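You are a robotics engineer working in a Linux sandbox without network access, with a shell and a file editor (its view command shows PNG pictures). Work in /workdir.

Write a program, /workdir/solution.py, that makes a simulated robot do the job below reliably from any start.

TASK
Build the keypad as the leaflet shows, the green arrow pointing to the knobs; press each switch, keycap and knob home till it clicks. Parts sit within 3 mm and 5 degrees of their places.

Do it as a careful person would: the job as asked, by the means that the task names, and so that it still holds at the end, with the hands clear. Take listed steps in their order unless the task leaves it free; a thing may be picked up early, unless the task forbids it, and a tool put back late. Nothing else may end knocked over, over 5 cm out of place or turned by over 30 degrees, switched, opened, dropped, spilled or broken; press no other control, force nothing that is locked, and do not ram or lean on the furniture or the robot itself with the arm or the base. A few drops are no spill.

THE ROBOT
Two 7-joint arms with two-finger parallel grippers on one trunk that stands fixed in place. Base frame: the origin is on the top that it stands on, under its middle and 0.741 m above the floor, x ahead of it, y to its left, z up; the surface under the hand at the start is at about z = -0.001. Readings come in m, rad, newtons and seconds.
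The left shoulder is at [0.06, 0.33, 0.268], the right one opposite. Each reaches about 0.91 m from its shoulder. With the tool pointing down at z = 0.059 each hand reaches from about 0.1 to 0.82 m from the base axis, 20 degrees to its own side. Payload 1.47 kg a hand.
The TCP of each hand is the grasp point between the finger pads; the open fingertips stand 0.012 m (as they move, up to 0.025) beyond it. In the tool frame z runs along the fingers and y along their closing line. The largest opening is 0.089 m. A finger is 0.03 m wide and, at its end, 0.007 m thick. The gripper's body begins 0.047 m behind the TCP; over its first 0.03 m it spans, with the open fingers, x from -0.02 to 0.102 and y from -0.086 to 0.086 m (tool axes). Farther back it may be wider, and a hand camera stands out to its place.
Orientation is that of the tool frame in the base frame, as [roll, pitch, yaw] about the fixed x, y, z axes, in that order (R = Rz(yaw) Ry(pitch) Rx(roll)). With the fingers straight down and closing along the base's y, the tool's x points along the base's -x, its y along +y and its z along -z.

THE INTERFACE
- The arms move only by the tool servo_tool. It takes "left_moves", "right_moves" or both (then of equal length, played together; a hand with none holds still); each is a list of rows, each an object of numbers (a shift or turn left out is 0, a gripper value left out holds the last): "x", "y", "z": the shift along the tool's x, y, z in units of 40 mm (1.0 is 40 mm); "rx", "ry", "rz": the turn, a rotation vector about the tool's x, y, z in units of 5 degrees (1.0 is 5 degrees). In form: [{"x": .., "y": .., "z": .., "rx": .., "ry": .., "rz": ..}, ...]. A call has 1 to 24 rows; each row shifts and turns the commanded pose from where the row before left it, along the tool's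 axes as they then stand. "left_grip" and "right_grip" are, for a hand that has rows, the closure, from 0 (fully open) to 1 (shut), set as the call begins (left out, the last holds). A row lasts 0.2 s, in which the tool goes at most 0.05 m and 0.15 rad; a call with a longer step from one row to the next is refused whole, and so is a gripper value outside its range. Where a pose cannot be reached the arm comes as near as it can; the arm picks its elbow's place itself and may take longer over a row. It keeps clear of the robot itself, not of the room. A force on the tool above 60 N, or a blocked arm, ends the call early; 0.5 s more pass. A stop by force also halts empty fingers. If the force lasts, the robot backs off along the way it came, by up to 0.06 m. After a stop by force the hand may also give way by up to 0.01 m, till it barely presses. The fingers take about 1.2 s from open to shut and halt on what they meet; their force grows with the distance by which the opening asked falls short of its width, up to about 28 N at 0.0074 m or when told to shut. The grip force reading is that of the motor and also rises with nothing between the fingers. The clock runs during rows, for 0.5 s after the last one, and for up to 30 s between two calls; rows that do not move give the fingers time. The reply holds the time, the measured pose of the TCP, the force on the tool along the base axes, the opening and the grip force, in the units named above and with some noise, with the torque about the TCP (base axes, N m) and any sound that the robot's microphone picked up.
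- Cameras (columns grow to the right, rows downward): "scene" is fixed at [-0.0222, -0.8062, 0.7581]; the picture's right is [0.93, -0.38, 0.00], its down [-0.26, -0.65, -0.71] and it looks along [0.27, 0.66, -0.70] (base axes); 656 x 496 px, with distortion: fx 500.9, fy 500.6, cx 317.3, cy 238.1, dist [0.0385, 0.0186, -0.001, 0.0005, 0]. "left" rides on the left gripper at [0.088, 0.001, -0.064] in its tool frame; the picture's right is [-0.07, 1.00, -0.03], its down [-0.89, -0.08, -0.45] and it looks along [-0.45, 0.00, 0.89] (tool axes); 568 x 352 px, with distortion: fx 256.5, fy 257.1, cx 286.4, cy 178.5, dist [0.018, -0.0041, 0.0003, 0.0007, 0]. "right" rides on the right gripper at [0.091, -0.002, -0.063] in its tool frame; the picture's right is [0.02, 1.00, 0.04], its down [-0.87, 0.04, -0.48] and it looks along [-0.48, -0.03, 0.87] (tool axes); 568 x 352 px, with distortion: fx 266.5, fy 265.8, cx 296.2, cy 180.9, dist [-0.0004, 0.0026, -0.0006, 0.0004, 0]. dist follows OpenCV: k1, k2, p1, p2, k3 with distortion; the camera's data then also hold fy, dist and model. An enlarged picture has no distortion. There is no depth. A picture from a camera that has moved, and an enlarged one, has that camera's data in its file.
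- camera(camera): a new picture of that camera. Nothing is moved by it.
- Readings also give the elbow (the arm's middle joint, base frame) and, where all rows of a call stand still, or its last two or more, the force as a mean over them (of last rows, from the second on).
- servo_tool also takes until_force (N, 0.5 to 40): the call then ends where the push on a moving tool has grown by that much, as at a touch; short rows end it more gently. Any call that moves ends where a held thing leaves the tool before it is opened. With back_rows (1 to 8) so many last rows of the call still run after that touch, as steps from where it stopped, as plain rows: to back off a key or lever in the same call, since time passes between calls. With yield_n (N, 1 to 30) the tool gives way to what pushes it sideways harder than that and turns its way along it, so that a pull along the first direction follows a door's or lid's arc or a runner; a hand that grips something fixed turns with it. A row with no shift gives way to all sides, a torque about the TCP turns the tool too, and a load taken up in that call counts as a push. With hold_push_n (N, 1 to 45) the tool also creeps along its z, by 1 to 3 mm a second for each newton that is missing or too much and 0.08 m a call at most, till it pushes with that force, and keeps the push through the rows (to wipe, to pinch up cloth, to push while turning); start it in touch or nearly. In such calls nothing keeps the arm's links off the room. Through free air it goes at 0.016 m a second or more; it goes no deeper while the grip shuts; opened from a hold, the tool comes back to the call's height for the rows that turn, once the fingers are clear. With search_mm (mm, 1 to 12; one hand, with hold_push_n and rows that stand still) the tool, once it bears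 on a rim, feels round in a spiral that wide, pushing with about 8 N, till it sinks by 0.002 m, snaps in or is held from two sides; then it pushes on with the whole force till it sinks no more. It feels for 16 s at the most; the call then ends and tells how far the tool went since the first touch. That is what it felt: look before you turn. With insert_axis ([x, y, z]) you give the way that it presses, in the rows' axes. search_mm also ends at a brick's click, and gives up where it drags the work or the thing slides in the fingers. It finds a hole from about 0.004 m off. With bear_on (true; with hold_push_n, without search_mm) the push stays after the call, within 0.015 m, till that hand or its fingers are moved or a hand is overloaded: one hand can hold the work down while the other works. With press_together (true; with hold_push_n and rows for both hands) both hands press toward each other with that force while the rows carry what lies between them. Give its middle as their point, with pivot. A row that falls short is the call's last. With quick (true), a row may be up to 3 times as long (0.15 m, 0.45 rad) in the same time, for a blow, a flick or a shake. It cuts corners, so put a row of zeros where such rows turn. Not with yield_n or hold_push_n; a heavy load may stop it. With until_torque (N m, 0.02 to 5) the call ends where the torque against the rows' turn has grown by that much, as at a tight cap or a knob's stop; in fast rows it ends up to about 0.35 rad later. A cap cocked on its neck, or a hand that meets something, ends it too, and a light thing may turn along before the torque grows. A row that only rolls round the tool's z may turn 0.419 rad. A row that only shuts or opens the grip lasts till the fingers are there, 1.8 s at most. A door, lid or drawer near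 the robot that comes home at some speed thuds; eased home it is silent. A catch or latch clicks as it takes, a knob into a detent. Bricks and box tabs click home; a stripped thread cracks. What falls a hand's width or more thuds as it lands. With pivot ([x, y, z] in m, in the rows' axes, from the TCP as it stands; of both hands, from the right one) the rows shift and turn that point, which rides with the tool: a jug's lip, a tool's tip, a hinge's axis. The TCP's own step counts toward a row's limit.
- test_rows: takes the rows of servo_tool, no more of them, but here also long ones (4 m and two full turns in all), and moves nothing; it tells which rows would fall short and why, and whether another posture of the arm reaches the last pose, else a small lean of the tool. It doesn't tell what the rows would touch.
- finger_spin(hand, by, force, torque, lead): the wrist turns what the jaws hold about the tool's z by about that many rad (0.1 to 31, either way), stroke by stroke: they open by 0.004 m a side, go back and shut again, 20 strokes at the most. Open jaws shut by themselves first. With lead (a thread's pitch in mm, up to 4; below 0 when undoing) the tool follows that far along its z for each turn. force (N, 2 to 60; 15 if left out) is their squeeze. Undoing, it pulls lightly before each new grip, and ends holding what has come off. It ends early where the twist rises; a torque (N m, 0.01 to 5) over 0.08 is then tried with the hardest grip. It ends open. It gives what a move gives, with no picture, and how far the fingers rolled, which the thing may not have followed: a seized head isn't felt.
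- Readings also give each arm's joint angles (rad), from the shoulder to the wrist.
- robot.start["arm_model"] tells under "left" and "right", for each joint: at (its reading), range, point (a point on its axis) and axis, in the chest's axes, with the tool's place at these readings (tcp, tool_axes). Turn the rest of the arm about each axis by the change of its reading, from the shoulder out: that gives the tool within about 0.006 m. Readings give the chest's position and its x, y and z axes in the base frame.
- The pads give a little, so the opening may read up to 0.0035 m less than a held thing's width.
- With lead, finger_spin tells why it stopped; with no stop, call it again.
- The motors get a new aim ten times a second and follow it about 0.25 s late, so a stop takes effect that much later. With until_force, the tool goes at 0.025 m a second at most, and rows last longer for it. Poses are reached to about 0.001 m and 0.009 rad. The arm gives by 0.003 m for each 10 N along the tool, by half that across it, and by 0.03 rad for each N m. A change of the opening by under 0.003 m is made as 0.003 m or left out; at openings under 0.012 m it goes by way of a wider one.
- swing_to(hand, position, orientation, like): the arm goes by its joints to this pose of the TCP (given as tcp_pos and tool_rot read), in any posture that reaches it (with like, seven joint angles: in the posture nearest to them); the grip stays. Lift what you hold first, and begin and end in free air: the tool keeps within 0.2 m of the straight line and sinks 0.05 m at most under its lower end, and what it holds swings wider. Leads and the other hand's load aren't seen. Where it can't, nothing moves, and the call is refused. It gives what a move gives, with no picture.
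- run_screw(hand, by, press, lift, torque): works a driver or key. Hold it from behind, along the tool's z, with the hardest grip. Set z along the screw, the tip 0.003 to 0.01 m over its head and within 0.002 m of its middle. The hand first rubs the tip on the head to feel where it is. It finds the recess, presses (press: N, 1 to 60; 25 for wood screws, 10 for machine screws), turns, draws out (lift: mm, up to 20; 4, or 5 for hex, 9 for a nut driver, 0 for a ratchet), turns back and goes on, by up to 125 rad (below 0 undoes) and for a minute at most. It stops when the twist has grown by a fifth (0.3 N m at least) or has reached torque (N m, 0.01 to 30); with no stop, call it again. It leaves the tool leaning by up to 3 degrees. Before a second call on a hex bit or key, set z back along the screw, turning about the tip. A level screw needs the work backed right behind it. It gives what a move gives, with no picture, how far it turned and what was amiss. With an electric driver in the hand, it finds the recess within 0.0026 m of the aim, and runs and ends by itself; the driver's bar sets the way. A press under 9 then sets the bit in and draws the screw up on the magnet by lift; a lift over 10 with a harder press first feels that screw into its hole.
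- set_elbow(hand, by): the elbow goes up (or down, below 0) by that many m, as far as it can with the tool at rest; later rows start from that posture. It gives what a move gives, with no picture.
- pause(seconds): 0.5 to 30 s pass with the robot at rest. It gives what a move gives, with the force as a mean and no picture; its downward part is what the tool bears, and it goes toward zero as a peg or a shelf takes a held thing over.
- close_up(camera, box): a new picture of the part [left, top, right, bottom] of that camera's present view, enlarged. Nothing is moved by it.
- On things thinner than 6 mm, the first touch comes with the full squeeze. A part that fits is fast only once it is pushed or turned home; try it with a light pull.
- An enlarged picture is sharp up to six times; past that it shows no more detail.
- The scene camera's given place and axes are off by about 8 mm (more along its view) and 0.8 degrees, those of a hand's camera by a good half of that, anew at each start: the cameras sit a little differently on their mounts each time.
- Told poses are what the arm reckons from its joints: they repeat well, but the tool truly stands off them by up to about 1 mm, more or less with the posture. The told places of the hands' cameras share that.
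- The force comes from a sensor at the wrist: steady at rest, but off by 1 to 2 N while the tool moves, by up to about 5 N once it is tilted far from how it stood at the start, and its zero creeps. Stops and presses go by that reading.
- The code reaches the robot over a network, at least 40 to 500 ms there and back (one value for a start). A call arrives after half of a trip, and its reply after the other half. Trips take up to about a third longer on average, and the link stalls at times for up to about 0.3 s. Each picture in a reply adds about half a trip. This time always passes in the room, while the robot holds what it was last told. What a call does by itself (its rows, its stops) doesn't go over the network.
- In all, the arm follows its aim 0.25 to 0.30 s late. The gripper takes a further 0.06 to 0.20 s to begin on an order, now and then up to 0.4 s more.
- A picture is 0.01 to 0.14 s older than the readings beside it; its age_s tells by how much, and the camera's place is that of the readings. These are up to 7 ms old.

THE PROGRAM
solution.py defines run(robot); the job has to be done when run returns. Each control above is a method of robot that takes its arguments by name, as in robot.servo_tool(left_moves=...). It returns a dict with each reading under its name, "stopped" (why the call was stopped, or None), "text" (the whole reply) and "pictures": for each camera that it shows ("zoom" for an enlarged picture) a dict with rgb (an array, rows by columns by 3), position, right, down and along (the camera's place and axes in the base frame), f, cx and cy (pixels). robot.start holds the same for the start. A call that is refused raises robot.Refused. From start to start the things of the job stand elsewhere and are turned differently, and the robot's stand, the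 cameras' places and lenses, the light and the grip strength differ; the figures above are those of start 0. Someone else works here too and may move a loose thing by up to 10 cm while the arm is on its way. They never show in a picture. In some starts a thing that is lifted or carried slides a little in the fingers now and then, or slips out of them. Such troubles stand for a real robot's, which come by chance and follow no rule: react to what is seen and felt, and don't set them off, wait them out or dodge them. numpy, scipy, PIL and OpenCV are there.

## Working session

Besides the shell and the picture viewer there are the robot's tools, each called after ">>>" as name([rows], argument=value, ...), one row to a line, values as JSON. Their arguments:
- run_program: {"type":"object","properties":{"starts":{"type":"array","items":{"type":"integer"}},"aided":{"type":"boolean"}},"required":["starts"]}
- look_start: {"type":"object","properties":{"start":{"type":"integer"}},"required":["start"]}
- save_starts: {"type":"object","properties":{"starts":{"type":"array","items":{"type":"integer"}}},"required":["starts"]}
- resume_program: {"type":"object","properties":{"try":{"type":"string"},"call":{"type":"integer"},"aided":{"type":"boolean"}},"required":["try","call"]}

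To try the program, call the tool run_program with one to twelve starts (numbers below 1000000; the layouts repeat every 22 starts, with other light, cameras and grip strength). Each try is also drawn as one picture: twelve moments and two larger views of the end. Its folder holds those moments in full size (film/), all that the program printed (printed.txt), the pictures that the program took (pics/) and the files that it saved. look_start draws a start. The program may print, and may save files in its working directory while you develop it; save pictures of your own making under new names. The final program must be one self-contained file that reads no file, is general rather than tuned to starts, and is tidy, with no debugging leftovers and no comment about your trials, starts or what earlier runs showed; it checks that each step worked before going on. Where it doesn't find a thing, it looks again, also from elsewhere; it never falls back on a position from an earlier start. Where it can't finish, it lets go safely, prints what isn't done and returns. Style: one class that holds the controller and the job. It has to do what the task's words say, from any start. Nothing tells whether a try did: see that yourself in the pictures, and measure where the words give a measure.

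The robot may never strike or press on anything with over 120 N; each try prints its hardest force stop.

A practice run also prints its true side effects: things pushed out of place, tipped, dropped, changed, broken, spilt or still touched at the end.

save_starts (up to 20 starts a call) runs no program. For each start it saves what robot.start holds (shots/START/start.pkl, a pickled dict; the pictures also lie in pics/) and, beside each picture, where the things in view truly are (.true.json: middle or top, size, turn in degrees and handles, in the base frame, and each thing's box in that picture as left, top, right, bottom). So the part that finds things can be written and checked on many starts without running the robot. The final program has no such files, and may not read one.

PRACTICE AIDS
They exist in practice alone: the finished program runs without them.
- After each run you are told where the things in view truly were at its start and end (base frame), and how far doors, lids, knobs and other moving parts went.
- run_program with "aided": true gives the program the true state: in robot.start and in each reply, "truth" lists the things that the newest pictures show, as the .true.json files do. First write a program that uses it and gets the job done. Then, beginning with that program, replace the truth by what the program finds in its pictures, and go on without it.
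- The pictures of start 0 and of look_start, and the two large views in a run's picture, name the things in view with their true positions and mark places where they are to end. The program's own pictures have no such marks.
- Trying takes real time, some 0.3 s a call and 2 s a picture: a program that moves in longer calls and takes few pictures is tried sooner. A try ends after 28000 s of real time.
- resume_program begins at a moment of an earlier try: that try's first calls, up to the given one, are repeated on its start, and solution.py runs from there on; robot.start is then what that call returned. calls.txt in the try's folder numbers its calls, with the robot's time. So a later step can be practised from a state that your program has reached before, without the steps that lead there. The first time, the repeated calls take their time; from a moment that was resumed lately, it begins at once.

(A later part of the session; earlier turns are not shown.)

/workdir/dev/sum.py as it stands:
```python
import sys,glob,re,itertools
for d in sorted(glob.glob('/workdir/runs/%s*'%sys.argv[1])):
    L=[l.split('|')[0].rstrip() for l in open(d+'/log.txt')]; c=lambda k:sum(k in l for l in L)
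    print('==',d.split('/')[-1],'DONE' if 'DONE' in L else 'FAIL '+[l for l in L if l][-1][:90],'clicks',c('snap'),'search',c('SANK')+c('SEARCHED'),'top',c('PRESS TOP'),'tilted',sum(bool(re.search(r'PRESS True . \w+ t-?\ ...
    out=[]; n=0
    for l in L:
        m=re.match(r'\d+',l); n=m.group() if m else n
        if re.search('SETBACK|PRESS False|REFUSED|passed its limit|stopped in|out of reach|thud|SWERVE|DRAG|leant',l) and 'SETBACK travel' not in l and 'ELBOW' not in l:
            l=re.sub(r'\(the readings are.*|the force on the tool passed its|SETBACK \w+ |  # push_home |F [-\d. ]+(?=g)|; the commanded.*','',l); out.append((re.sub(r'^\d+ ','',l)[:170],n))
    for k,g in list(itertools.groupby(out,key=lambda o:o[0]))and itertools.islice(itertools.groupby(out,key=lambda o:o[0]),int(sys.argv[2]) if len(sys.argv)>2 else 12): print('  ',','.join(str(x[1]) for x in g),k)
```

>>> run_program(starts=[108,29,35,39,36,27,46,37,31,32,40,41])

```text
start 108: the program ran to its end; ended at 815 s after 560 calls; force stops 0; side effects: none; picture: runs/023_start108/film.png
truly, at the start (base frame, m): keypad case middle [0.509, 0.046, 0.01], turned -162.0 degrees; key switch middle [0.638, -0.075, 0.001], turned -10.0 degrees; black keycap middle [0.218, -0.116, -0.001], turned -53.0 degrees; key switch middle [0.711, 0.23, 0.001], turned -34.0 degrees; green keycap middle [0.377, 0.062, -0.001], turned -143.0 degrees; key switch middle [0.609, -0.029, 0.001], turned -133.0 degrees; purple keycap middle [0.172, 0.211, -0.001], turned 38.0 degrees; key switch middle [0.47, 0.145, 0.001], turned 52.0 degrees; yellow keycap middle [0.112, 0.038, -0.001], turned -26.0 degrees; key switch middle [0.574, -0.046, 0.001], turned -32.0 degrees; blue keycap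 middle [0.644, 0.002, -0.001], turned 86.0 degrees; key switch middle [0.702, -0.054, 0.001], turned 176.0 degrees; white keycap middle [0.523, 0.171, -0.001], turned -102.0 degrees; key switch middle [0.73, 0.314, 0.001], turned 31.0 degrees; red keycap middle [0.253, -0.209, -0.001], turned -94.0 degrees; brass knob middle [0.181, 0.056, 0.001], turned -14.0 degrees
truly, at the end (base frame, m): keypad case middle [0.306, 0.077, 0.01], turned -102.0 degrees; key switch middle [0.281, 0.066, 0.018], turned -12.0 degrees; black keycap middle [0.336, 0.117, 0.027], turned -12.0 degrees; key switch middle [0.336, 0.117, 0.018], turned -12.0 degrees; green keycap middle [0.331, 0.093, 0.027], turned -102.0 degrees; key switch middle [0.331, 0.093, 0.018], turned -102.0 degrees; purple keycap middle [0.326, 0.069, 0.027], turned -12.0 degrees; key switch middle [0.296, 0.138, 0.018], turned 78.0 degrees; yellow keycap middle [0.296, 0.138, 0.027], turned -12.0 degrees; key switch middle [0.326, 0.069, 0.018], turned -12.0 degrees; blue keycap middle [0.291, 0.114, 0.027], turned 168.0 degrees; key switch middle [0.286, 0.09, 0.018], turned 168.0 degrees; white keycap middle [0.286, 0.09, 0.027], turned -102.0 degrees; key switch middle [0.291, 0.114, 0.018], turned 78.0 degrees; red keycap middle [0.281, 0.066, 0.027], turned -12.0 degrees; brass knob middle [0.273, 0.03, 0.025], turned -49.0 degrees
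The keypad is built.

start 29: the program ran to its end; ended at 388 s after 356 calls; force stops 0; side effects: none; picture: runs/023_start29/film.png
truly, at the start (base frame, m): keypad case middle [0.136, 0.03, 0.013], turned -65.0 degrees; key switch middle [0.041, 0.16, 0.003], turned -33.0 degrees; black keycap middle [0.332, -0.323, 0.002], turned 3.0 degrees; key switch middle [0.096, 0.205, 0.003], turned 32.0 degrees; green keycap middle [0.328, -0.379, 0.002], turned 122.0 degrees; key switch middle [0.214, 0.094, 0.003], turned -80.0 degrees; purple keycap middle [0.339, -0.247, 0.002], turned 119.0 degrees; key switch middle [0.138, 0.369, 0.003], turned 121.0 degrees; yellow keycap middle [0.271, 0.045, 0.002], turned 69.0 degrees; key switch middle [0.328, 0.109, 0.003], turned -87.0 degrees; blue keycap middle [0.254, -0.042, 0.002], turned -165.0 degrees; key switch middle [0.363, 0.287, 0.003], turned 71.0 degrees; white keycap middle [0.278, -0.075, 0.002], turned 65.0 degrees; key switch middle [0.226, 0.381, 0.003], turned -45.0 degrees; red keycap middle [0.244, -0.101, 0.002], turned -76.0 degrees; brass knob middle [0.277, -0.158, 0.003], turned -17.0 degrees
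truly, at the end (base frame, m): keypad case middle [0.136, 0.03, 0.013], turned -65.0 degrees; key switch middle [0.099, 0.052, 0.021], turned 115.0 degrees; black keycap middle [0.332, -0.323, 0.002], turned 3.0 degrees; key switch middle [0.11, 0.029, 0.021], turned -156.0 degrees; green keycap middle [0.328, -0.379, 0.002], turned 122.0 degrees; key switch middle [0.135, 0.083, 0.021], turned -65.0 degrees; purple keycap middle [0.339, -0.247, 0.002], turned 119.0 degrees; key switch middle [0.138, 0.369, 0.003], turned 121.0 degrees; yellow keycap middle [0.271, 0.045, 0.002], turned 69.0 degrees; key switch middle [0.157, 0.036, 0.021], turned -155.0 degrees; blue keycap middle [0.254, -0.042, 0.002], turned -165.0 degrees; key switch middle [0.146, 0.059, 0.021], turned 115.0 degrees; white keycap middle [0.278, -0.075, 0.002], turned 65.0 degrees; key switch middle [0.089, 0.075, 0.021], turned 25.0 degrees; red keycap middle [0.244, -0.101, 0.002], turned -76.0 degrees; brass knob middle [0.277, -0.158, 0.003], turned -17.0 degrees
Stopped: a part is out of reach. Not fitted: switch in seat 7, black in seat 1, green in seat 2, purple in seat 3, yellow in seat 4, blue in seat 5, white in seat 6, red in seat 7, knob in seat 8, knob in seat 9.

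start 35: the program ran to its end; ended at 716 s after 537 calls; force stops 0; side effects: none; picture: runs/023_start35/film.png
truly, at the start (base frame, m): keypad case middle [0.34, -0.14, 0.013], turned 125.0 degrees; key switch middle [0.489, 0.116, 0.003], turned -111.0 degrees; black keycap middle [0.304, -0.369, 0.002], turned 78.0 degrees; key switch middle [0.495, 0.221, 0.003], turned -116.0 degrees; green keycap middle [0.22, -0.504, 0.002], turned 57.0 degrees; key switch middle [0.186, -0.188, 0.003], turned 52.0 degrees; yellow keycap middle [0.263, -0.269, 0.002], turned 95.0 degrees; key switch middle [0.409, 0.264, 0.003], turned 73.0 degrees; purple keycap middle [0.432, -0.447, 0.002], turned -77.0 degrees; key switch middle [0.447, 0.08, 0.003], turned 52.0 degrees; blue keycap middle [0.365, -0.284, 0.002], turned 94.0 degrees; red keycap middle [0.367, -0.324, 0.002], turned 151.0 degrees; brass knob middle [0.297, -0.288, 0.003], turned -91.0 degrees; brass knob middle [0.138, -0.379, 0.003], turned -123.0 degrees; leaflet middle [0.6, -0.198, 0.131], turned -86.0 degrees
truly, at the end (base frame, m): keypad case middle [0.345, -0.145, 0.013], turned 124.0 degrees; key switch middle [0.396, -0.18, 0.02], turned -146.0 degrees; black keycap middle [0.353, -0.194, 0.03], turned 35.0 degrees; key switch middle [0.353, -0.194, 0.02], turned -145.0 degrees; green keycap middle [0.339, -0.174, 0.03], turned 125.0 degrees; key switch middle [0.326, -0.154, 0.02], turned 35.0 degrees; white keycap middle [0.326, -0.154, 0.03], turned -56.0 degrees; key switch middle [0.339, -0.174, 0.02], turned -56.0 degrees; yellow keycap middle [0.396, -0.18, 0.03], turned 35.0 degrees; key switch middle [0.368, -0.14, 0.02], turned 34.0 degrees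; purple keycap middle [0.382, -0.16, 0.03], turned -55.0 degrees; key switch middle [0.382, -0.16, 0.02], turned 125.0 degrees; blue keycap middle [0.368, -0.14, 0.03], turned 125.0 degrees; key switch middle [0.354, -0.12, 0.02], turned -145.0 degrees; red keycap middle [0.354, -0.12, 0.03], turned 124.0 degrees; brass knob middle [0.298, -0.114, 0.028], turned -95.0 degrees
The keypad is built.

start 39: the program ran to its end; ended at 787 s after 529 calls; force stops 0; side effects: none; picture: runs/023_start39/film.png
truly, at the start (base frame, m): keypad case middle [0.346, -0.093, 0.01], turned 147.0 degrees; key switch middle [0.222, 0.348, 0.001], turned -57.0 degrees; purple keycap middle [0.201, -0.278, -0.001], turned 136.0 degrees; key switch middle [0.395, 0.295, 0.001], turned 50.0 degrees; green keycap middle [0.175, 0.039, -0.001], turned -179.0 degrees; key switch middle [0.363, 0.002, 0.001], turned 8.0 degrees; blue keycap middle [0.355, -0.316, -0.001], turned 9.0 degrees; key switch middle [0.321, 0.026, 0.001], turned -85.0 degrees; yellow keycap middle [0.15, -0.044, -0.001], turned 95.0 degrees; key switch middle [0.448, 0.068, 0.001], turned -178.0 degrees; red keycap middle [0.151, -0.088, -0.001], turned -57.0 degrees; key switch middle [0.478, 0.12, 0.001], turned 13.0 degrees; white keycap middle [0.274, -0.28, -0.001], turned -76.0 degrees; key switch middle [0.571, 0.192, 0.001], turned -114.0 degrees; black keycap middle [0.158, -0.344, -0.001], turned -80.0 degrees; brass knob middle [0.202, -0.07, 0.001], turned 147.0 degrees
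truly, at the end (base frame, m): keypad case middle [0.346, -0.093, 0.01], turned 147.0 degrees; purple keycap middle [0.373, -0.136, 0.027], turned 56.0 degrees; key switch middle [0.346, -0.066, 0.018], turned -33.0 degrees; green keycap middle [0.352, -0.122, 0.027], turned 146.0 degrees; key switch middle [0.332, -0.109, 0.018], turned -33.0 degrees; blue keycap middle [0.332, -0.109, 0.027], turned -34.0 degrees; key switch middle [0.373, -0.136, 0.018], turned -123.0 degrees; yellow keycap middle [0.407, -0.106, 0.027], turned 56.0 degrees; key switch middle [0.386, -0.093, 0.018], turned 147.0 degrees; red keycap middle [0.386, -0.093, 0.027], turned -34.0 degrees; key switch middle [0.366, -0.079, 0.018], turned 56.0 degrees; white keycap middle [0.366, -0.079, 0.027], turned -34.0 degrees; key switch middle [0.352, -0.122, 0.018], turned 147.0 degrees; black keycap middle [0.346, -0.066, 0.027], turned -34.0 degrees; brass knob middle [0.315, -0.045, 0.025], turned 73.0 degrees; brass knob middle [0.291, -0.081, 0.025], turned 55.0 degrees
The keypad is built.

start 36: the program ran to its end; ended at 972 s after 629 calls; force stops 0; side effects: none; picture: runs/023_start36/film.png
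truly, at the start (base frame, m): keypad case middle [0.329, -0.045, 0.014], turned -7.0 degrees; key switch middle [0.241, 0.11, 0.004], turned -151.0 degrees; black keycap middle [0.201, 0.001, 0.003], turned 42.0 degrees; key switch middle [0.261, 0.23, 0.004], turned -102.0 degrees; green keycap middle [0.261, -0.35, 0.003], turned -108.0 degrees; key switch middle [0.428, 0.046, 0.004], turned 114.0 degrees; purple keycap middle [0.21, -0.21, 0.003], turned 35.0 degrees; key switch middle [0.268, 0.342, 0.004], turned 32.0 degrees; yellow keycap middle [0.258, -0.125, 0.003], turned 55.0 degrees; key switch middle [0.457, 0.152, 0.004], turned 143.0 degrees; blue keycap middle [0.129, -0.139, 0.003], turned 170.0 degrees; key switch middle [0.545, 0.172, 0.004], turned -161.0 degrees; white keycap middle [0.133, -0.249, 0.003], turned -89.0 degrees; key switch middle [0.302, -0.161, 0.004], turned -15.0 degrees; red keycap middle [0.16, -0.174, 0.003], turned -110.0 degrees; brass knob middle [0.146, 0.021, 0.004], turned 23.0 degrees
truly, at the end (base frame, m): keypad case middle [0.329, -0.045, 0.014], turned -7.0 degrees; key switch middle [0.267, -0.06, 0.022], turned 173.0 degrees; black keycap middle [0.285, -0.018, 0.032], turned 82.0 degrees; key switch middle [0.317, -0.067, 0.022], turned 173.0 degrees; green keycap middle [0.31, -0.021, 0.032], turned -7.0 degrees; key switch middle [0.335, -0.024, 0.022], turned 173.0 degrees; purple keycap middle [0.335, -0.024, 0.032], turned 83.0 degrees; key switch middle [0.342, -0.07, 0.022], turned -7.0 degrees; yellow keycap middle [0.267, -0.06, 0.032], turned -97.0 degrees; key switch middle [0.285, -0.018, 0.022], turned 172.0 degrees; blue keycap middle [0.292, -0.063, 0.032], turned 172.0 degrees;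 key switch middle [0.292, -0.063, 0.022], turned -97.0 degrees; white keycap middle [0.317, -0.067, 0.032], turned 173.0 degrees; key switch middle [0.31, -0.021, 0.022], turned -97.0 degrees; red keycap middle [0.342, -0.07, 0.032], turned -97.0 degrees; brass knob middle [0.385, -0.03, 0.03], turned 27.0 degrees
The keypad is built.

start 27: the program ran to its end; ended at 1115 s after 923 calls; force stops 0; side effects: none; picture: runs/023_start27/film.png
truly, at the start (base frame, m): keypad case middle [0.232, -0.102, 0.01], turned 3.0 degrees; key switch middle [0.251, 0.227, 0.0], turned -168.0 degrees; purple keycap middle [0.387, -0.062, -0.001], turned -57.0 degrees; key switch middle [0.392, -0.105, 0.0], turned 50.0 degrees; green keycap middle [0.232, -0.231, -0.001], turned 165.0 degrees; key switch middle [0.124, 0.006, 0.0], turned -178.0 degrees; black keycap middle [0.357, -0.467, -0.001], turned -48.0 degrees; key switch middle [0.401, -0.218, 0.0], turned 77.0 degrees; yellow keycap middle [0.294, -0.193, -0.001], turned 121.0 degrees; key switch middle [0.251, 0.28, 0.0], turned -32.0 degrees; white keycap middle [0.34, -0.197, -0.001], turned 44.0 degrees; key switch middle [0.104, 0.072, 0.0], turned 151.0 degrees; red keycap middle [0.388, -0.014, -0.001], turned -52.0 degrees; key switch middle [0.138, 0.251, 0.0], turned 170.0 degrees; blue keycap middle [0.447, -0.369, -0.001], turned 43.0 degrees; brass knob middle [0.337, 0.036, 0.0], turned 157.0 degrees
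truly, at the end (base frame, m): keypad case middle [0.235, -0.1, 0.01], turned 3.0 degrees; purple keycap middle [0.188, -0.081, 0.027], turned -88.0 degrees; key switch middle [0.188, -0.081, 0.017], turned 2.0 degrees; green keycap middle [0.213, -0.08, 0.027], turned 3.0 degrees; black keycap middle [0.238, -0.079, 0.027], turned 2.0 degrees; key switch middle [0.213, -0.08, 0.017], turned 93.0 degrees; yellow keycap middle [0.178, -0.126, 0.027], turned 93.0 degrees; key switch middle [0.227, -0.123, 0.017], turned 3.0 degrees; white keycap middle [0.203, -0.125, 0.027], turned 2.0 degrees; red keycap middle [0.227, -0.123, 0.027], turned 3.0 degrees; key switch middle [0.252, -0.122, 0.017], turned -178.0 degrees; blue keycap middle [0.252, -0.122, 0.027], turned 2.0 degrees; brass knob middle [0.288, -0.077, 0.025], turned 162.0 degrees; brass knob middle [0.29, -0.121, 0.025], turned -8.0 degrees; leaflet middle [0.563, 0.058, 0.134], turned -47.0 degrees
The keypad is built.

start 46: the program ran to its end; ended at 702 s after 467 calls; force stops 0; side effects: none; picture: runs/023_start46/film.png
truly, at the start (base frame, m): keypad case middle [0.181, 0.074, 0.016], turned -10.0 degrees; key switch middle [0.411, 0.144, 0.006], turned 36.0 degrees; black keycap middle [0.336, -0.02, 0.005], turned 102.0 degrees; key switch middle [0.249, 0.521, 0.006], turned -69.0 degrees; green keycap middle [0.281, -0.063, 0.005], turned 136.0 degrees; key switch middle [0.314, 0.168, 0.006], turned 64.0 degrees; white keycap middle [0.342, -0.171, 0.005], turned -82.0 degrees; key switch middle [0.339, 0.066, 0.006], turned 33.0 degrees; yellow keycap middle [0.384, -0.007, 0.005], turned 82.0 degrees; key switch middle [0.304, 0.127, 0.006], turned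 51.0 degrees; purple keycap middle [0.38, -0.122, 0.005], turned -49.0 degrees; key switch middle [0.171, 0.22, 0.006], turned 53.0 degrees; blue keycap middle [0.284, -0.124, 0.005], turned -143.0 degrees; key switch middle [0.372, 0.158, 0.006], turned 5.0 degrees; red keycap middle [0.258, -0.314, 0.005], turned -111.0 degrees; brass knob middle [0.463, -0.277, 0.006], turned -156.0 degrees
truly, at the end (base frame, m): keypad case middle [0.18, 0.073, 0.016], turned -10.0 degrees; key switch middle [0.167, 0.052, 0.024], turned 80.0 degrees; black keycap middle [0.137, 0.103, 0.034], turned 80.0 degrees; key switch middle [0.192, 0.047, 0.024], turned -100.0 degrees; green keycap middle [0.162, 0.098, 0.034], turned -10.0 degrees; white keycap middle [0.187, 0.094, 0.034], turned -10.0 degrees; key switch middle [0.142, 0.056, 0.024], turned -10.0 degrees; yellow keycap middle [0.117, 0.06, 0.034], turned 80.0 degrees; purple keycap middle [0.142, 0.056, 0.034], turned -10.0 degrees; key switch middle [0.187, 0.094, 0.024], turned 80.0 degrees; blue keycap middle [0.167, 0.052, 0.034], turned 171.0 degrees; key switch middle [0.117, 0.06, 0.024], turned -11.0 degrees; red keycap middle [0.192, 0.047, 0.034], turned -99.0 degrees; brass knob middle [0.23, 0.041, 0.032], turned 179.0 degrees; brass knob middle [0.238, 0.085, 0.032], turned 106.0 degrees; leaflet middle [0.583, 0.181, 0.123], turned -72.0 degrees
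The keypad is built.

start 37: the program ran to its end; ended at 690 s after 543 calls; force stops 0; side effects: none; picture: runs/023_start37/film.png
truly, at the start (base frame, m): keypad case middle [0.226, -0.04, 0.011], turned -83.0 degrees; key switch middle [0.348, 0.16, 0.002], turned 160.0 degrees; black keycap middle [0.272, -0.349, 0.0], turned -149.0 degrees; key switch middle [0.316, 0.074, 0.002], turned -141.0 degrees; green keycap middle [0.349, -0.218, 0.0], turned -87.0 degrees; key switch middle [0.13, -0.059, 0.002], turned 119.0 degrees; purple keycap middle [0.46, -0.24, 0.0], turned 176.0 degrees; key switch middle [0.07, 0.233, 0.002], turned -90.0 degrees; yellow keycap middle [0.362, -0.454, 0.0], turned 161.0 degrees; key switch middle [0.031, 0.093, 0.002], turned 176.0 degrees; blue keycap middle [0.422, -0.35, 0.0], turned 111.0 degrees; key switch middle [0.306, 0.16, 0.002], turned -8.0 degrees; white keycap middle [0.356, -0.039, 0.0], turned 118.0 degrees; key switch middle [0.338, -0.004, 0.002], turned -63.0 degrees; red keycap middle [0.365, -0.401, 0.0], turned -17.0 degrees; brass knob middle [0.066, -0.06, 0.002], turned 179.0 degrees
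truly, at the end (base frame, m): keypad case middle [0.225, -0.04, 0.011], turned -83.0 degrees; black keycap middle [0.241, 0.008, 0.029], turned -173.0 degrees; green keycap middle [0.244, -0.017, 0.029], turned -83.0 degrees; purple keycap middle [0.247, -0.041, 0.029], turned 7.0 degrees; key switch middle [0.204, -0.059, 0.019], turned -83.0 degrees; yellow keycap middle [0.196, 0.015, 0.029], turned -173.0 degrees; blue keycap middle [0.198, -0.009, 0.029], turned 97.0 degrees; white keycap middle [0.201, -0.034, 0.029], turned -173.0 degrees; red keycap middle [0.204, -0.059, 0.029], turned 7.0 degrees; brass knob middle [0.209, -0.096, 0.027], turned -175.0 degrees; brass knob middle [0.253, -0.091, 0.027], turned 16.0 degrees; leaflet middle [0.5, 0.028, 0.135], turned -85.0 degrees
The keypad is built.

start 31: the program ran to its end; ended at 712 s after 530 calls; force stops 1, the hardest at 60 N; side effects: none; picture: runs/023_start31/film.png
truly, at the start (base frame, m): keypad case middle [0.27, -0.06, 0.014], turned -1.0 degrees; key switch middle [0.309, 0.065, 0.004], turned 36.0 degrees; purple keycap middle [0.25, -0.19, 0.003], turned 10.0 degrees; key switch middle [0.21, 0.398, 0.004], turned -77.0 degrees; green keycap middle [0.392, 0.122, 0.003], turned -24.0 degrees; key switch middle [0.466, 0.214, 0.004], turned 16.0 degrees; black keycap middle [0.284, -0.385, 0.003], turned 94.0 degrees; key switch middle [0.489, 0.169, 0.004], turned -85.0 degrees; yellow keycap middle [0.274, -0.222, 0.003], turned 58.0 degrees; key switch middle [0.243, 0.072, 0.004], turned 56.0 degrees; white keycap middle [0.156, -0.477, 0.003], turned -94.0 degrees; key switch middle [0.373, 0.2, 0.004], turned 84.0 degrees; red keycap middle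 [0.178, -0.235, 0.003], turned -106.0 degrees; key switch middle [0.42, 0.153, 0.004], turned -14.0 degrees; blue keycap middle [0.324, -0.152, 0.003], turned 95.0 degrees; brass knob middle [0.181, -0.299, 0.004], turned -64.0 degrees
truly, at the end (base frame, m): keypad case middle [0.268, -0.06, 0.014], turned -2.0 degrees; key switch middle [0.247, -0.038, 0.022], turned -2.0 degrees; purple keycap middle [0.222, -0.037, 0.032], turned -2.0 degrees; green keycap middle [0.247, -0.038, 0.032], turned -2.0 degrees; key switch middle [0.208, -0.081, 0.022], turned 88.0 degrees; black keycap middle [0.272, -0.038, 0.032], turned 178.0 degrees; key switch middle [0.284, -0.083, 0.022], turned -1.0 degrees; yellow keycap middle [0.208, -0.081, 0.032], turned -1.0 degrees; white keycap middle [0.234, -0.082, 0.032], turned -2.0 degrees; key switch middle [0.222, -0.037, 0.022], turned 88.0 degrees; red keycap middle [0.259, -0.082, 0.032], turned -92.0 degrees; key switch middle [0.234, -0.082, 0.022], turned -2.0 degrees; blue keycap middle [0.284, -0.083, 0.032], turned 88.0 degrees; brass knob middle [0.322, -0.084, 0.029], turned 174.0 degrees; brass knob middle [0.323, -0.04, 0.029], turned 158.0 degrees; leaflet middle [0.515, -0.087, 0.12], turned -95.0 degrees
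The keypad is built.

start 32: the program ran to its end; ended at 866 s after 542 calls; force stops 0; side effects: none; picture: runs/023_start32/film.png
truly, at the start (base frame, m): keypad case middle [0.301, -0.034, 0.015], turned -12.0 degrees; key switch middle [0.127, 0.15, 0.006], turned 45.0 degrees; purple keycap middle [0.284, -0.27, 0.004], turned 67.0 degrees; key switch middle [0.111, 0.206, 0.006], turned 101.0 degrees; green keycap middle [0.222, 0.102, 0.004], turned 96.0 degrees; key switch middle [0.223, 0.062, 0.006], turned 88.0 degrees; black keycap middle [0.094, -0.209, 0.004], turned 42.0 degrees; key switch middle [0.33, -0.149, 0.006], turned 157.0 degrees; yellow keycap middle [0.298, 0.093, 0.004], turned 75.0 degrees; key switch middle [0.44, 0.316, 0.006], turned -93.0 degrees; white keycap middle [0.288, -0.17, 0.004], turned -21.0 degrees; key switch middle [0.186, 0.382, 0.006], turned -112.0 degrees; red keycap middle [0.232, -0.227, 0.004], turned 104.0 degrees; key switch middle [0.263, 0.083, 0.006], turned -86.0 degrees; blue keycap middle [0.379, -0.181, 0.004], turned -21.0 degrees; brass knob middle [0.429, -0.267, 0.006], turned 53.0 degrees
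truly, at the end (base frame, m): keypad case middle [0.3, -0.033, 0.015], turned -13.0 degrees; key switch middle [0.262, -0.048, 0.023], turned -11.0 degrees; purple keycap middle [0.26, -0.003, 0.033], turned 77.0 degrees; key switch middle [0.286, -0.053, 0.023], turned 167.0 degrees; green keycap middle [0.284, -0.008, 0.033], turned -13.0 degrees; key switch middle [0.308, -0.014, 0.023], turned 77.0 degrees; black keycap middle [0.308, -0.014, 0.033], turned 167.0 degrees; key switch middle [0.26, -0.003, 0.023], turned 167.0 degrees; yellow keycap middle [0.238, -0.043, 0.033], turned 77.0 degrees; key switch middle [0.238, -0.043, 0.023], turned -103.0 degrees; white keycap middle [0.262, -0.048, 0.033], turned -13.0 degrees; key switch middle [0.31, -0.059, 0.023], turned -103.0 degrees; red keycap middle [0.286, -0.053, 0.033], turned 77.0 degrees; key switch middle [0.284, -0.008, 0.023], turned -13.0 degrees; blue keycap middle [0.31, -0.059, 0.033], turned -13.0 degrees; brass knob middle [0.347, -0.067, 0.03], turned -30.0 degrees
The keypad is built.

start 40: the program ran to its end; ended at 670 s after 496 calls; force stops 0; side effects: none; picture: runs/023_start40/film.png
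truly, at the start (base frame, m): keypad case middle [0.158, 0.055, 0.01], turned -28.0 degrees; key switch middle [0.183, 0.309, 0.0], turned 112.0 degrees; purple keycap middle [0.242, -0.269, -0.002], turned -68.0 degrees; key switch middle [0.122, 0.206, 0.0], turned -92.0 degrees; green keycap middle [0.357, -0.299, -0.002], turned -120.0 degrees; key switch middle [0.389, 0.152, 0.0], turned -124.0 degrees; blue keycap middle [0.447, -0.135, -0.002], turned -116.0 degrees; key switch middle [0.381, 0.286, 0.0], turned -94.0 degrees; yellow keycap middle [0.361, -0.181, -0.002], turned 160.0 degrees; red keycap middle [0.422, -0.279, -0.002], turned 4.0 degrees; white keycap middle [0.408, -0.042, -0.002], turned 105.0 degrees; key switch middle [0.28, 0.158, 0.0], turned -64.0 degrees; black keycap middle [0.285, -0.112, -0.002], turned -128.0 degrees; brass knob middle [0.373, 0.077, 0.0], turned -7.0 degrees; brass knob middle [0.369, -0.056, 0.0], turned 29.0 degrees; leaflet middle [0.574, 0.147, 0.123], turned -101.0 degrees
truly, at the end (base frame, m): keypad case middle [0.157, 0.057, 0.01], turned -29.0 degrees; key switch middle [0.137, 0.041, 0.018], turned 151.0 degrees; purple keycap middle [0.242, -0.269, -0.002], turned -68.0 degrees; key switch middle [0.092, 0.065, 0.018], turned -28.0 degrees; green keycap middle [0.357, -0.299, -0.002], turned -120.0 degrees; key switch middle [0.125, 0.099, 0.018], turned -119.0 degrees; blue keycap middle [0.447, -0.135, -0.002], turned -116.0 degrees; key switch middle [0.115, 0.053, 0.018], turned -119.0 degrees; key switch middle [0.17, 0.074, 0.018], turned -29.0 degrees; red keycap middle [0.422, -0.279, -0.002], turned 4.0 degrees; key switch middle [0.113, 0.395, 0.0], turned 13.0 degrees; key switch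 middle [0.148, 0.087, 0.018], turned -119.0 degrees; black keycap middle [0.285, -0.112, -0.002], turned -128.0 degrees; brass knob middle [0.373, 0.077, 0.0], turned -7.0 degrees; brass knob middle [0.369, -0.056, 0.0], turned 29.0 degrees
Stopped: a part is out of reach. Not fitted: switch in seat 7, purple in seat 1, green in seat 2, blue in seat 3, yellow in seat 4, red in seat 5, white in seat 6, black in seat 7, knob in seat 8, knob in seat 9.

start 41: the program ran to its end; ended at 972 s after 590 calls; force stops 0; side effects: none; picture: runs/023_start41/film.png
truly, at the start (base frame, m): keypad case middle [0.226, -0.092, 0.009], turned -29.0 degrees; key switch middle [0.317, 0.035, -0.001], turned -32.0 degrees; black keycap middle [0.444, -0.178, -0.002], turned -94.0 degrees; key switch middle [0.329, 0.082, -0.001], turned -31.0 degrees; green keycap middle [0.192, -0.235, -0.002], turned -95.0 degrees; key switch middle [0.25, 0.103, -0.001], turned -151.0 degrees; key switch middle [0.437, 0.177, -0.001], turned 99.0 degrees; yellow keycap middle [0.416, -0.282, -0.002], turned 108.0 degrees; key switch middle [0.368, 0.34, -0.001], turned 9.0 degrees; blue keycap middle [0.445, 0.088, -0.002], turned -167.0 degrees; key switch middle [0.538, 0.134, -0.001], turned -77.0 degrees; white keycap middle [0.287, -0.329, -0.002], turned -62.0 degrees; key switch middle [0.329, 0.332, -0.001], turned -161.0 degrees; red keycap middle [0.239, -0.362, -0.002], turned 118.0 degrees; brass knob middle [0.467, -0.019, -0.001], turned -64.0 degrees; brass knob middle [0.454, -0.111, -0.001], turned -40.0 degrees
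truly, at the end (base frame, m): keypad case middle [0.227, -0.096, 0.009], turned -29.0 degrees; key switch middle [0.219, -0.066, 0.017], turned -119.0 degrees; black keycap middle [0.196, -0.054, 0.027], turned -118.0 degrees; key switch middle [0.164, -0.087, 0.017], turned -119.0 degrees; green keycap middle [0.219, -0.066, 0.027], turned -29.0 degrees; key switch middle [0.196, -0.054, 0.017], turned -119.0 degrees; purple keycap middle [0.241, -0.078, 0.027], turned -29.0 degrees; key switch middle [0.241, -0.078, 0.017], turned 61.0 degrees; yellow keycap middle [0.164, -0.087, 0.027], turned 152.0 degrees; key switch middle [0.186, -0.099, 0.017], turned 151.0 degrees; blue keycap middle [0.186, -0.099, 0.027], turned 62.0 degrees; key switch middle [0.208, -0.112, 0.017], turned -29.0 degrees; white keycap middle [0.208, -0.112, 0.027], turned -119.0 degrees; key switch middle [0.23, -0.124, 0.017], turned -119.0 degrees; red keycap middle [0.23, -0.124, 0.027], turned -29.0 degrees; brass knob middle [0.264, -0.142, 0.024], turned -61.0 degrees
The keypad is built.
```

```bash
cd /workdir && python dev/sum.py 023 16
```

```text
== 023_start108 DONE clicks 16 search 1 top 1 tilted 0 unreach 2 thud 1
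   335 PRESS False r purple t0 0.0 -0.0 7.7 > 0.1 -0.1 3.1 SEARCHED push6 NOCLICK > -0.1 0.1 2.6
   351 put_down/travel r t517 [471.2 147.4 63.8 106.7 0.0] g17.2 heard: thud
   357 the purple did not go in
   376 the case has moved
   420 the blue could not be taken where it was seen
== 023_start27 DONE clicks 16 search 1 top 3 tilted 1 unreach 2 thud 0
   94 DRAG black [349.2 135.0 1.2] yaw -136.9 tip 101
   98 the black was hemmed in
   185,201,250,306,328,410,469 the black does not lie as it was seen
== 023_start29 FAIL GAVE UP clicks 6 search 5 top 0 tilted 3 unreach 39 thud 0
   264 DRAG switch [137.0 368.6 -5.3] yaw 30.8
   264 a part is out of reach
   270 DRAG switch [137.0 368.6 -5.3] yaw 30.8
   270 a part is out of reach
   276 DRAG switch [137.0 368.6 -5.3] yaw 30.8
   276 a part is out of reach
   282 DRAG switch [137.0 368.6 -5.3] yaw 30.8
   282 a part is out of reach
   288 DRAG switch [137.0 368.6 -5.3] yaw 30.8
   288 a part is out of reach
   294 DRAG switch [137.0 368.6 -5.3] yaw 30.8
   294 a part is out of reach
   300 DRAG switch [137.0 368.6 -5.3] yaw 30.8
   300 a part is out of reach
   306 DRAG switch [137.0 368.6 -5.3] yaw 30.8
   306 a part is out of reach
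== 023_start31 DONE clicks 16 search 2 top 3 tilted 4 unreach 6 thud 0
   30 touch_plate/feel r t40 [270.1 -59.4 19.3 -91.0 0.0] g0.0 stopped in row 11 (right hand):  limit at 60 N 
== 023_start32 DONE clicks 16 search 2 top 2 tilted 4 unreach 10 thud 0
   192 the switch could not be taken where it was seen
== 023_start35 DONE clicks 16 search 1 top 2 tilted 1 unreach 3 thud 0
   481 the knob did not go in
== 023_start36 DONE clicks 16 search 3 top 8 tilted 1 unreach 0 thud 0
   161 insert/travel l t239 [259.8 64.0 67.3 13.9 -2.6] g0.0 stopped in row 3 (left hand): the held thing left the tool
   161 a part slipped out of the left hand
   225 the switch could not be taken where it was seen
   540   # move SWERVE right 87 1.47 -0.13 -0.15 2.62 -0.03 0.65 2.07 0.21 -0.28 1.15 2.6 0.4 0.7 1.75
== 023_start37 DONE clicks 16 search 2 top 0 tilted 1 unreach 1 thud 0
   204 the switch could not be taken where it was seen
   251 pick/rise r t316 [347.7 159.5 65.4 160.0 0.1] g0.0 stopped in row 5 (right hand): the held thing left the tool
   251 a part slipped out of the right hand
   299 the switch did not go in
   467 pick/rise r t601 [364.9 -401.3 65.8 73.2 0.1] g0.0 stopped in row 5 (right hand): the held thing left the tool
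   467 a part slipped out of the right hand
== 023_start39 DONE clicks 16 search 4 top 2 tilted 1 unreach 1 thud 0
   171 the switch could not be taken where it was seen
   298   # move SWERVE right 187 -0.56 -0.47 1.89 2.53 0.8 0.63 0.66 -0.53 0.15 1.78 2.52 -0.25 0.67 1.44
   419 the black did not go in
== 023_start40 FAIL GAVE UP clicks 6 search 1 top 0 tilted 3 unreach 51 thud 0
   171 insert/travel r t259 [203.5 128.3 62.7 -26.1 0.8] g0.0 stopped in row 7 (right hand): the held thing left the tool
   171 a part slipped out of the right hand
   173 DRAG switch [60.5 52.1 5.1] yaw 151.4 tip 139
   180 the switch was hemmed in
   266,280,317 the switch could not be taken where it was seen
   404 pick/rise l t596 [224.9 376.2 70.8 -5.1 -29.7] g0.0 stopped in row 6 (left hand): the held thing left the tool
   404 a part slipped out of the left hand
   448 pick/feel l t647 [128.0 398.2 31.7 -166.9 52.1] g20.9 left hand out of reach, approached as far as the arm can: row 14 (row 14: the arm would meet the robot's body; short
   448 the left hand was short of its aim
   455 DRAG switch [112.9 393.9 -8.6] yaw 13.1
   455 a part is out of reach
   458 DRAG switch [112.9 393.9 -8.6] yaw 13.1
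   458 a part is out of reach
   461 DRAG switch [112.9 393.9 -8.6] yaw 13.1
   461 a part is out of reach
   464 DRAG switch [112.9 393.9 -8.6] yaw 13.1
== 023_start41 DONE clicks 16 search 2 top 3 tilted 1 unreach 0 thud 0
   122 the switch did not go in
   229 insert/travel l t370 [246.9 -24.9 62.6 -40.8 2.9] g0.0 stopped in row 9 (left hand): the held thing left the tool
   229 a part slipped out of the left hand
   432 insert/travel l t728 [277.6 -268.4 63.0 -178.8 -0.5] g0.0 stopped in row 5 (left hand): the held thing left the tool
   432 a part slipped out of the left hand
== 023_start46 DONE clicks 16 search 1 top 0 tilted 0 unreach 1 thud 0
   234 the switch could not be taken where it was seen
```

```bash
cd /workdir && cat dev/l.sh; dev/l.sh 023_start29 255 270 300; echo; dev/l.sh 023_start31 26 33 260
```

```text
#!/bin/bash
# usage: l.sh run from_call to_call [width]
awk -v a=$2 -v b=$3 '{if($1+0>0)n=$1+0} n>=a&&n<=b' /workdir/runs/$1/log.txt | cut -d'|' -f1 | grep -v "^[0-9]* pic " | sed 's/ hand would fall short: row [0-9, ]*//; s/ (1 is at the shoulder)//' | cut -c1-${4:-140}
255 insert/push_home r t367 [114.5 19.0 26.0 114.8 -19.7] F 0.4 0.0 0.6 g13.5 went: [-0.0002, -0.0004, -0.0035] heard: snap SANK 
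256 push_home/shift r t368 [114.5 19.0 26.0 114.8 -19.7] F 0.5 0.1 0.0 g13.5 
  # push_home PRESS True r switch t-20 -0.0 -0.2 8.8 > -0.8 0.1 -0.6
257 let_go/set_opening r t369 [114.5 19.0 26.0 114.8 -19.7] F 0.4 0.0 0.1 g19.2 
258 let_go/rise r t370 [114.3 18.9 72.0 114.8 -19.7] F 0.3 -0.3 -0.3 g19.2 
STEP 6 switch n 258 cpu 61
259 test fetch/travel left(row 5: the arm would meet the robot's body; short by 0.008 m and 0.0 rad; no clear posture reaches the last pose from here)
260 test fetch/travel left(row 5: the arm would meet the robot's body; short by 0.008 m and 0.0 rad; no clear posture reaches the last pose from here)
261 test fetch/travel left(row 5: the arm would meet the robot's body; short by 0.008 m and 0.0 rad; no clear posture reaches the last pose from here)
  # travel FAILED left 131.9 365.5 4.2 30.8 -30.0
262 test fetch/travel left(row 5: the arm would meet the robot's body; short by 0.023 m and 0.0 rad; no clear posture reaches the last pose from here)
263 test fetch/travel left(row 4: the arm would meet the robot's body; short by 0.023 m and 0.0 rad; no clear posture reaches the last pose from here)
264 test fetch/travel left(row 5: the arm would meet the robot's body; short by 0.023 m and 0.0 rad; no clear posture reaches the last pose from here)
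  # travel FAILED left 128.0 363.2 4.2 30.8 -30.0
DRAG switch [137.0 368.6 -5.3] yaw 30.8
SETBACK drag_clear a part is out of reach
STEP 6 switch n 264 cpu 62
265 test fetch/travel left(row 5: the arm would meet the robot's body; short by 0.008 m and 0.0 rad; no clear posture reaches the last pose from here)
266 test fetch/travel left(row 5: the arm would meet the robot's body; short by 0.008 m and 0.0 rad; no clear posture reaches the last pose from here)
267 test fetch/travel left(row 5: the arm would meet the robot's body; short by 0.008 m and 0.0 rad; no clear posture reaches the last pose from here)
  # travel FAILED left 131.9 365.5 4.2 30.8 -30.0
268 test fetch/travel left(row 5: the arm would meet the robot's body; short by 0.023 m and 0.0 rad; no clear posture reaches the last pose from here)
269 test fetch/travel left(row 5: the arm would meet the robot's body; short by 0.023 m and 0.0 rad; no clear posture reaches the last pose from here)
270 test fetch/travel left(row 5: the arm would meet the robot's body; short by 0.023 m and 0.0 rad; no clear posture reaches the last pose from here)
  # travel FAILED left 128.0 363.2 4.2 30.8 -30.0
DRAG switch [137.0 368.6 -5.3] yaw 30.8
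SETBACK drag_clear a part is out of reach
STEP 6 switch n 270 cpu 62

  # fit_case plate [270.8 -54.7 12.4] yaw -0.3 like 0.87 seen 9
  # fit_mount [0.3 -4.6 -2.8 -3.4 -2.6 8.9] plate [270.4 -59.5 12.6] yaw -0.8 s 0.9628 dis 0.14 n 6
28 touch_plate/travel r t36 [270.2 -58.8 67.0 -91.0 0.0] F 0.0 0.2 -0.1 g0.0 
29 calibrate/touch_plate r t37 [269.5 -59.3 32.6 -90.9 0.1] F 0.1 0.1 0.0 g0.0 
30 touch_plate/feel r t40 [270.1 -59.4 19.3 -91.0 0.0] F 0.1 0.2 0.0 g0.0 stopped in row 11 (right hand): the force on the tool passed its limit at 60 N (the readings are from after the stop); the commanded pose is now the measured one 
31 touch_plate/rise r t41 [270.1 -58.9 67.0 -91.0 0.0] F 0.1 0.1 -0.2 g0.0 
  # fit_mount [0.2 -1.5 -8.8 -3.4 -2.7 9.1] plate [270.4 -59.5 19.3] yaw -0.9 s 0.9628 dis 0.13 n 6
CAL left
33 travel/park r t45 [285.8 -460.3 96.0 -89.9 -0.1] F 0.1 0.2 -0.1 g0.0 
```

```bash
cd /workdir && dev/l.sh 023_start40 168 455 170 | grep -v -E "pic |fit_case|^[0-9]+ (park|survey|settle|push_home|press|line_up)" | awk 'NR<95'
```

```text
168 pick/set_opening r t255 [381.8 286.3 -0.6 -3.8 0.2] F 0.0 -0.4 0.4 g13.6 
169 pick/rise r t257 [381.8 286.2 63.7 -3.8 0.2] F 0.0 -0.2 0.2 g13.6 
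171 insert/travel r t259 [203.5 128.3 62.7 -26.1 0.8] F 0.0 -0.4 0.1 g0.0 stopped in row 7 (right hand): the held thing left the tool; the commanded pose is now the measu
SETBACK move a part slipped out of the right hand
STEP 2 switch n 171 cpu 65
SEEK {'switch': 1}
  # find_part switch [48.7 54.4 -2.4] yaw -28.7 tip 78 like 0.53
  # find_part switch [60.5 52.1 5.1] yaw 151.4 tip 139 like 0.90
  # seek_parts PARTS missing {}
DRAG switch [60.5 52.1 5.1] yaw 151.4 tip 139
175 travel/park l t263 [169.2 736.0 91.4 -44.9 -0.2] F -0.6 -0.3 0.1 g0.0 
  # travel FAILED right 25.6 66.9 71.4 45.0 -32.0
177 hover_at_best/travel r t268 [148.3 103.0 63.7 101.1 17.3] F -0.5 -0.2 0.3 g0.0 
178 hover_at_best/travel r t271 [47.2 50.4 74.6 -157.6 50.1] F -0.2 -0.6 0.2 g0.0 
179 drag_clear/feel r t275 [45.9 51.7 20.4 -157.7 49.7] F -0.8 -0.1 0.0 g0.0 TOUCH 
180 drag_clear/shift r t278 [34.7 79.6 20.3 -157.6 49.7] F -0.4 -0.4 0.3 g0.0 
SETBACK fit the switch was hemmed in
182 build/get_clear r t279 [35.1 79.5 74.9 -157.7 49.7] F -0.4 -0.3 -0.2 g0.0 
STEP 2 switch n 182 cpu 66
SEEK {'switch': 1}
197 travel/park l t297 [421.5 119.2 321.1 -30.2 -0.2] F -0.6 0.2 0.0 g0.0 
  # find_part switch [155.0 83.5 28.4] yaw 147.3 tip 139 like 0.52
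  # find_part switch [128.8 103.3 23.8] yaw -119.8 tip 103 like 0.51
  # find_part switch [130.2 103.4 28.4] yaw -118.6 tip 139 like 0.51
  # find_part switch [151.0 91.4 23.9] yaw -116.4 tip 103 like 0.52
  # find_part switch [151.5 92.0 28.5] yaw -115.8 tip 139 like 0.64
247 travel/park l t352 [60.2 749.7 89.7 -30.0 0.2] F -0.5 0.1 0.2 g0.0 
248 travel/park l t354 [60.2 749.4 90.2 -29.9 0.2] F -0.4 0.1 0.4 g0.0 ELBOW 0.281 [-0.217, 0.439, 0.2781] [-0.0, 0.385, 0.554] 
249 test survey/travel right(row 2: the arm would meet the other arm; short by 0.059 m and 0.332 rad; no clear posture reaches the last pose from here; it does with the t
  # travel FAILED right 34.3 127.8 191.4 114.7 0.0
251 travel/park l t357 [59.6 749.8 91.0 -29.9 -0.2] F -0.4 0.2 0.3 g0.0 
  # travel FAILED right 25.8 137.0 191.4 109.9 0.0
253 travel/park l t359 [60.3 750.4 91.1 -30.0 0.2] F -0.2 -0.1 0.2 g0.0 
  # find_part switch [347.1 230.9 -8.6] yaw 61.1 like 0.75
  # seek_parts PARTS missing {}
262 travel/park l t370 [60.9 749.6 92.3 -30.0 0.2] F -0.3 0.1 0.4 g0.0 
264 fetch/travel r t373 [346.7 230.7 62.8 151.2 0.0] F 0.1 -0.5 0.4 g20.9 
  # find_part switch [347.3 233.1 -8.6] yaw 61.0 like 0.93
  # find_part switch [343.5 234.5 0.5] yaw -27.6 tip 103 like 0.56
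  # find_part switch [354.9 231.3 -2.4] yaw 165.8 tip 78 like 0.32
  # find_part switch [340.3 237.0 5.1] yaw -28.3 tip 139 like 0.61
266 pick/feel r t378 [348.1 234.5 2.8 151.2 0.0] F -0.1 -0.9 4.0 g20.9 
SETBACK fit the switch could not be taken where it was seen
268 build/get_clear r t380 [347.5 233.4 61.4 151.2 0.1] F 0.1 -0.3 0.0 g20.9 
STEP 2 switch n 268 cpu 104
SEEK {'switch': 1}
  # find_part switch [347.1 233.1 -8.6] yaw 60.8 like 0.88
  # find_part switch [343.8 235.4 0.5] yaw -31.1 tip 103 like 0.58
  # find_part switch [343.9 234.8 5.1] yaw -29.1 tip 139 like 0.67
  # seek_parts PARTS missing {}
272 travel/park l t383 [59.8 749.6 91.2 -30.0 -0.2] F -0.4 0.2 -0.1 g0.0 
  # travel FAILED right 123.3 206.2 -0.2 177.8 0.0
274 travel/park l t385 [59.6 750.8 91.2 -30.0 -0.2] F -0.6 0.1 -0.1 g0.0 
  # travel FAILED right 123.3 206.2 -0.2 -2.2 0.0
276 fetch/travel l t388 [188.3 482.6 70.4 1.8 -20.2] F -0.5 0.0 -0.3 g20.9 
  # find_part switch [199.3 483.4 -8.6] yaw 2.0 like 0.91
  # find_part switch [206.1 483.6 0.5] yaw -176.9 tip 103 like 0.62
  # find_part switch [212.8 484.0 -2.4] yaw -177.9 tip 78 like 0.58
  # find_part switch [203.0 483.5 5.1] yaw -178.2 tip 139 like 0.63
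278 pick/feel l t393 [189.2 483.1 4.8 2.2 -20.0] F -0.6 0.2 0.0 g20.9 
279 pick/set_opening l t394 [189.3 483.0 4.8 2.2 -19.9] F -0.5 0.1 -0.2 g0.0 
280 pick/set_opening l t396 [189.3 483.0 4.8 2.2 -19.9] F -0.6 0.1 -0.1 g20.9 
SETBACK fit the switch could not be taken where it was seen
282 build/get_clear l t398 [189.5 483.0 68.7 2.1 -19.9] F -0.5 -0.1 -0.1 g20.9 
STEP 2 switch n 282 cpu 106
SEEK {'switch': 1}
  # find_part switch [250.5 510.1 -8.6] yaw 2.8 like 0.88
  # find_part switch [255.1 509.5 5.1] yaw -177.4 tip 139 like 0.50
  # seek_parts PARTS missing {}
288 fetch/travel l t404 [250.9 509.9 63.8 2.7 0.2] F -0.3 0.4 0.3 g20.9 
  # find_part switch [251.1 510.3 -8.6] yaw 2.4 like 0.93
  # find_part switch [255.1 510.4 0.5] yaw -177.6 tip 103 like 0.59
  # find_part switch [238.6 509.6 -2.4] yaw 3.5 tip 78 like 0.31
  # find_part switch [254.7 510.4 5.1] yaw -177.4 tip 139 like 0.71
290 pick/feel l t408 [250.1 509.9 -0.8 2.7 0.1] F -0.5 -0.1 0.1 g20.9 
293 pick/set_opening l t412 [251.4 510.5 -0.7 2.7 -0.2] F -0.7 0.0 -0.1 g13.6 
294 pick/rise l t414 [250.8 510.1 63.6 2.7 0.1] F -0.4 0.0 0.0 g13.6 
296 travel/park r t418 [464.6 -221.4 320.8 134.9 0.0] F -0.3 -0.1 0.4 g20.9 
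298 insert/travel l t424 [169.9 73.3 63.6 -28.1 -0.5] F -0.4 0.2 0.0 g13.6 
  # find_held switch d[-1.0 -0.2 1.2] r[-0.3 1.3 0.1] like 0.90
  # find_held switch d[-0.4 -0.1 0.8] r[-0.2 0.4 -0.0] like 0.87
  # push_home PRESS True l switch t-0 -0.2 -0.2 7.5 > 0.2 -0.2 0.8 push3  > 0.2 -0.1 -0.4
309 let_go/set_opening l t436 [170.1 72.9 16.9 -28.6 -0.2] F -0.3 0.0 0.3 g19.1 
310 let_go/rise l t437 [170.0 72.6 63.4 -28.6 0.1] F -0.4 0.1 -0.1 g19.1 
STEP 3 switch n 310 cpu 110
312 travel/park l t443 [58.4 659.6 93.9 -29.9 0.0] F -0.6 -0.1 -0.2 g19.1 
313 travel/park l t445 [59.0 659.5 93.6 -30.0 0.0] F -0.1 0.1 0.0 g19.1 ELBOW 0.058 [-0.1198, 0.3028, 0.504] [0.0018, 0.2942, 0.5581] 
315 fetch/travel r t449 [346.0 232.7 63.1 60.7 -0.1] F 0.1 -0.3 0.4 g20.9 
  # find_part switch [347.5 233.2 -8.6] yaw 60.9 like 0.92
  # find_part switch [349.7 236.5 0.5] yaw -120.1 tip 103 like 0.58
  # find_part switch [353.8 244.6 -2.4] yaw -119.4 tip 78 like 0.57
  # find_part switch [350.7 239.1 5.1] yaw -116.8 tip 139 like 0.64
317 pick/feel r t453 [348.6 233.6 3.3 61.2 -0.1] F -0.1 -0.7 0.6 g20.9 TOUCH 
SETBACK fit the switch could not be taken where it was seen
```

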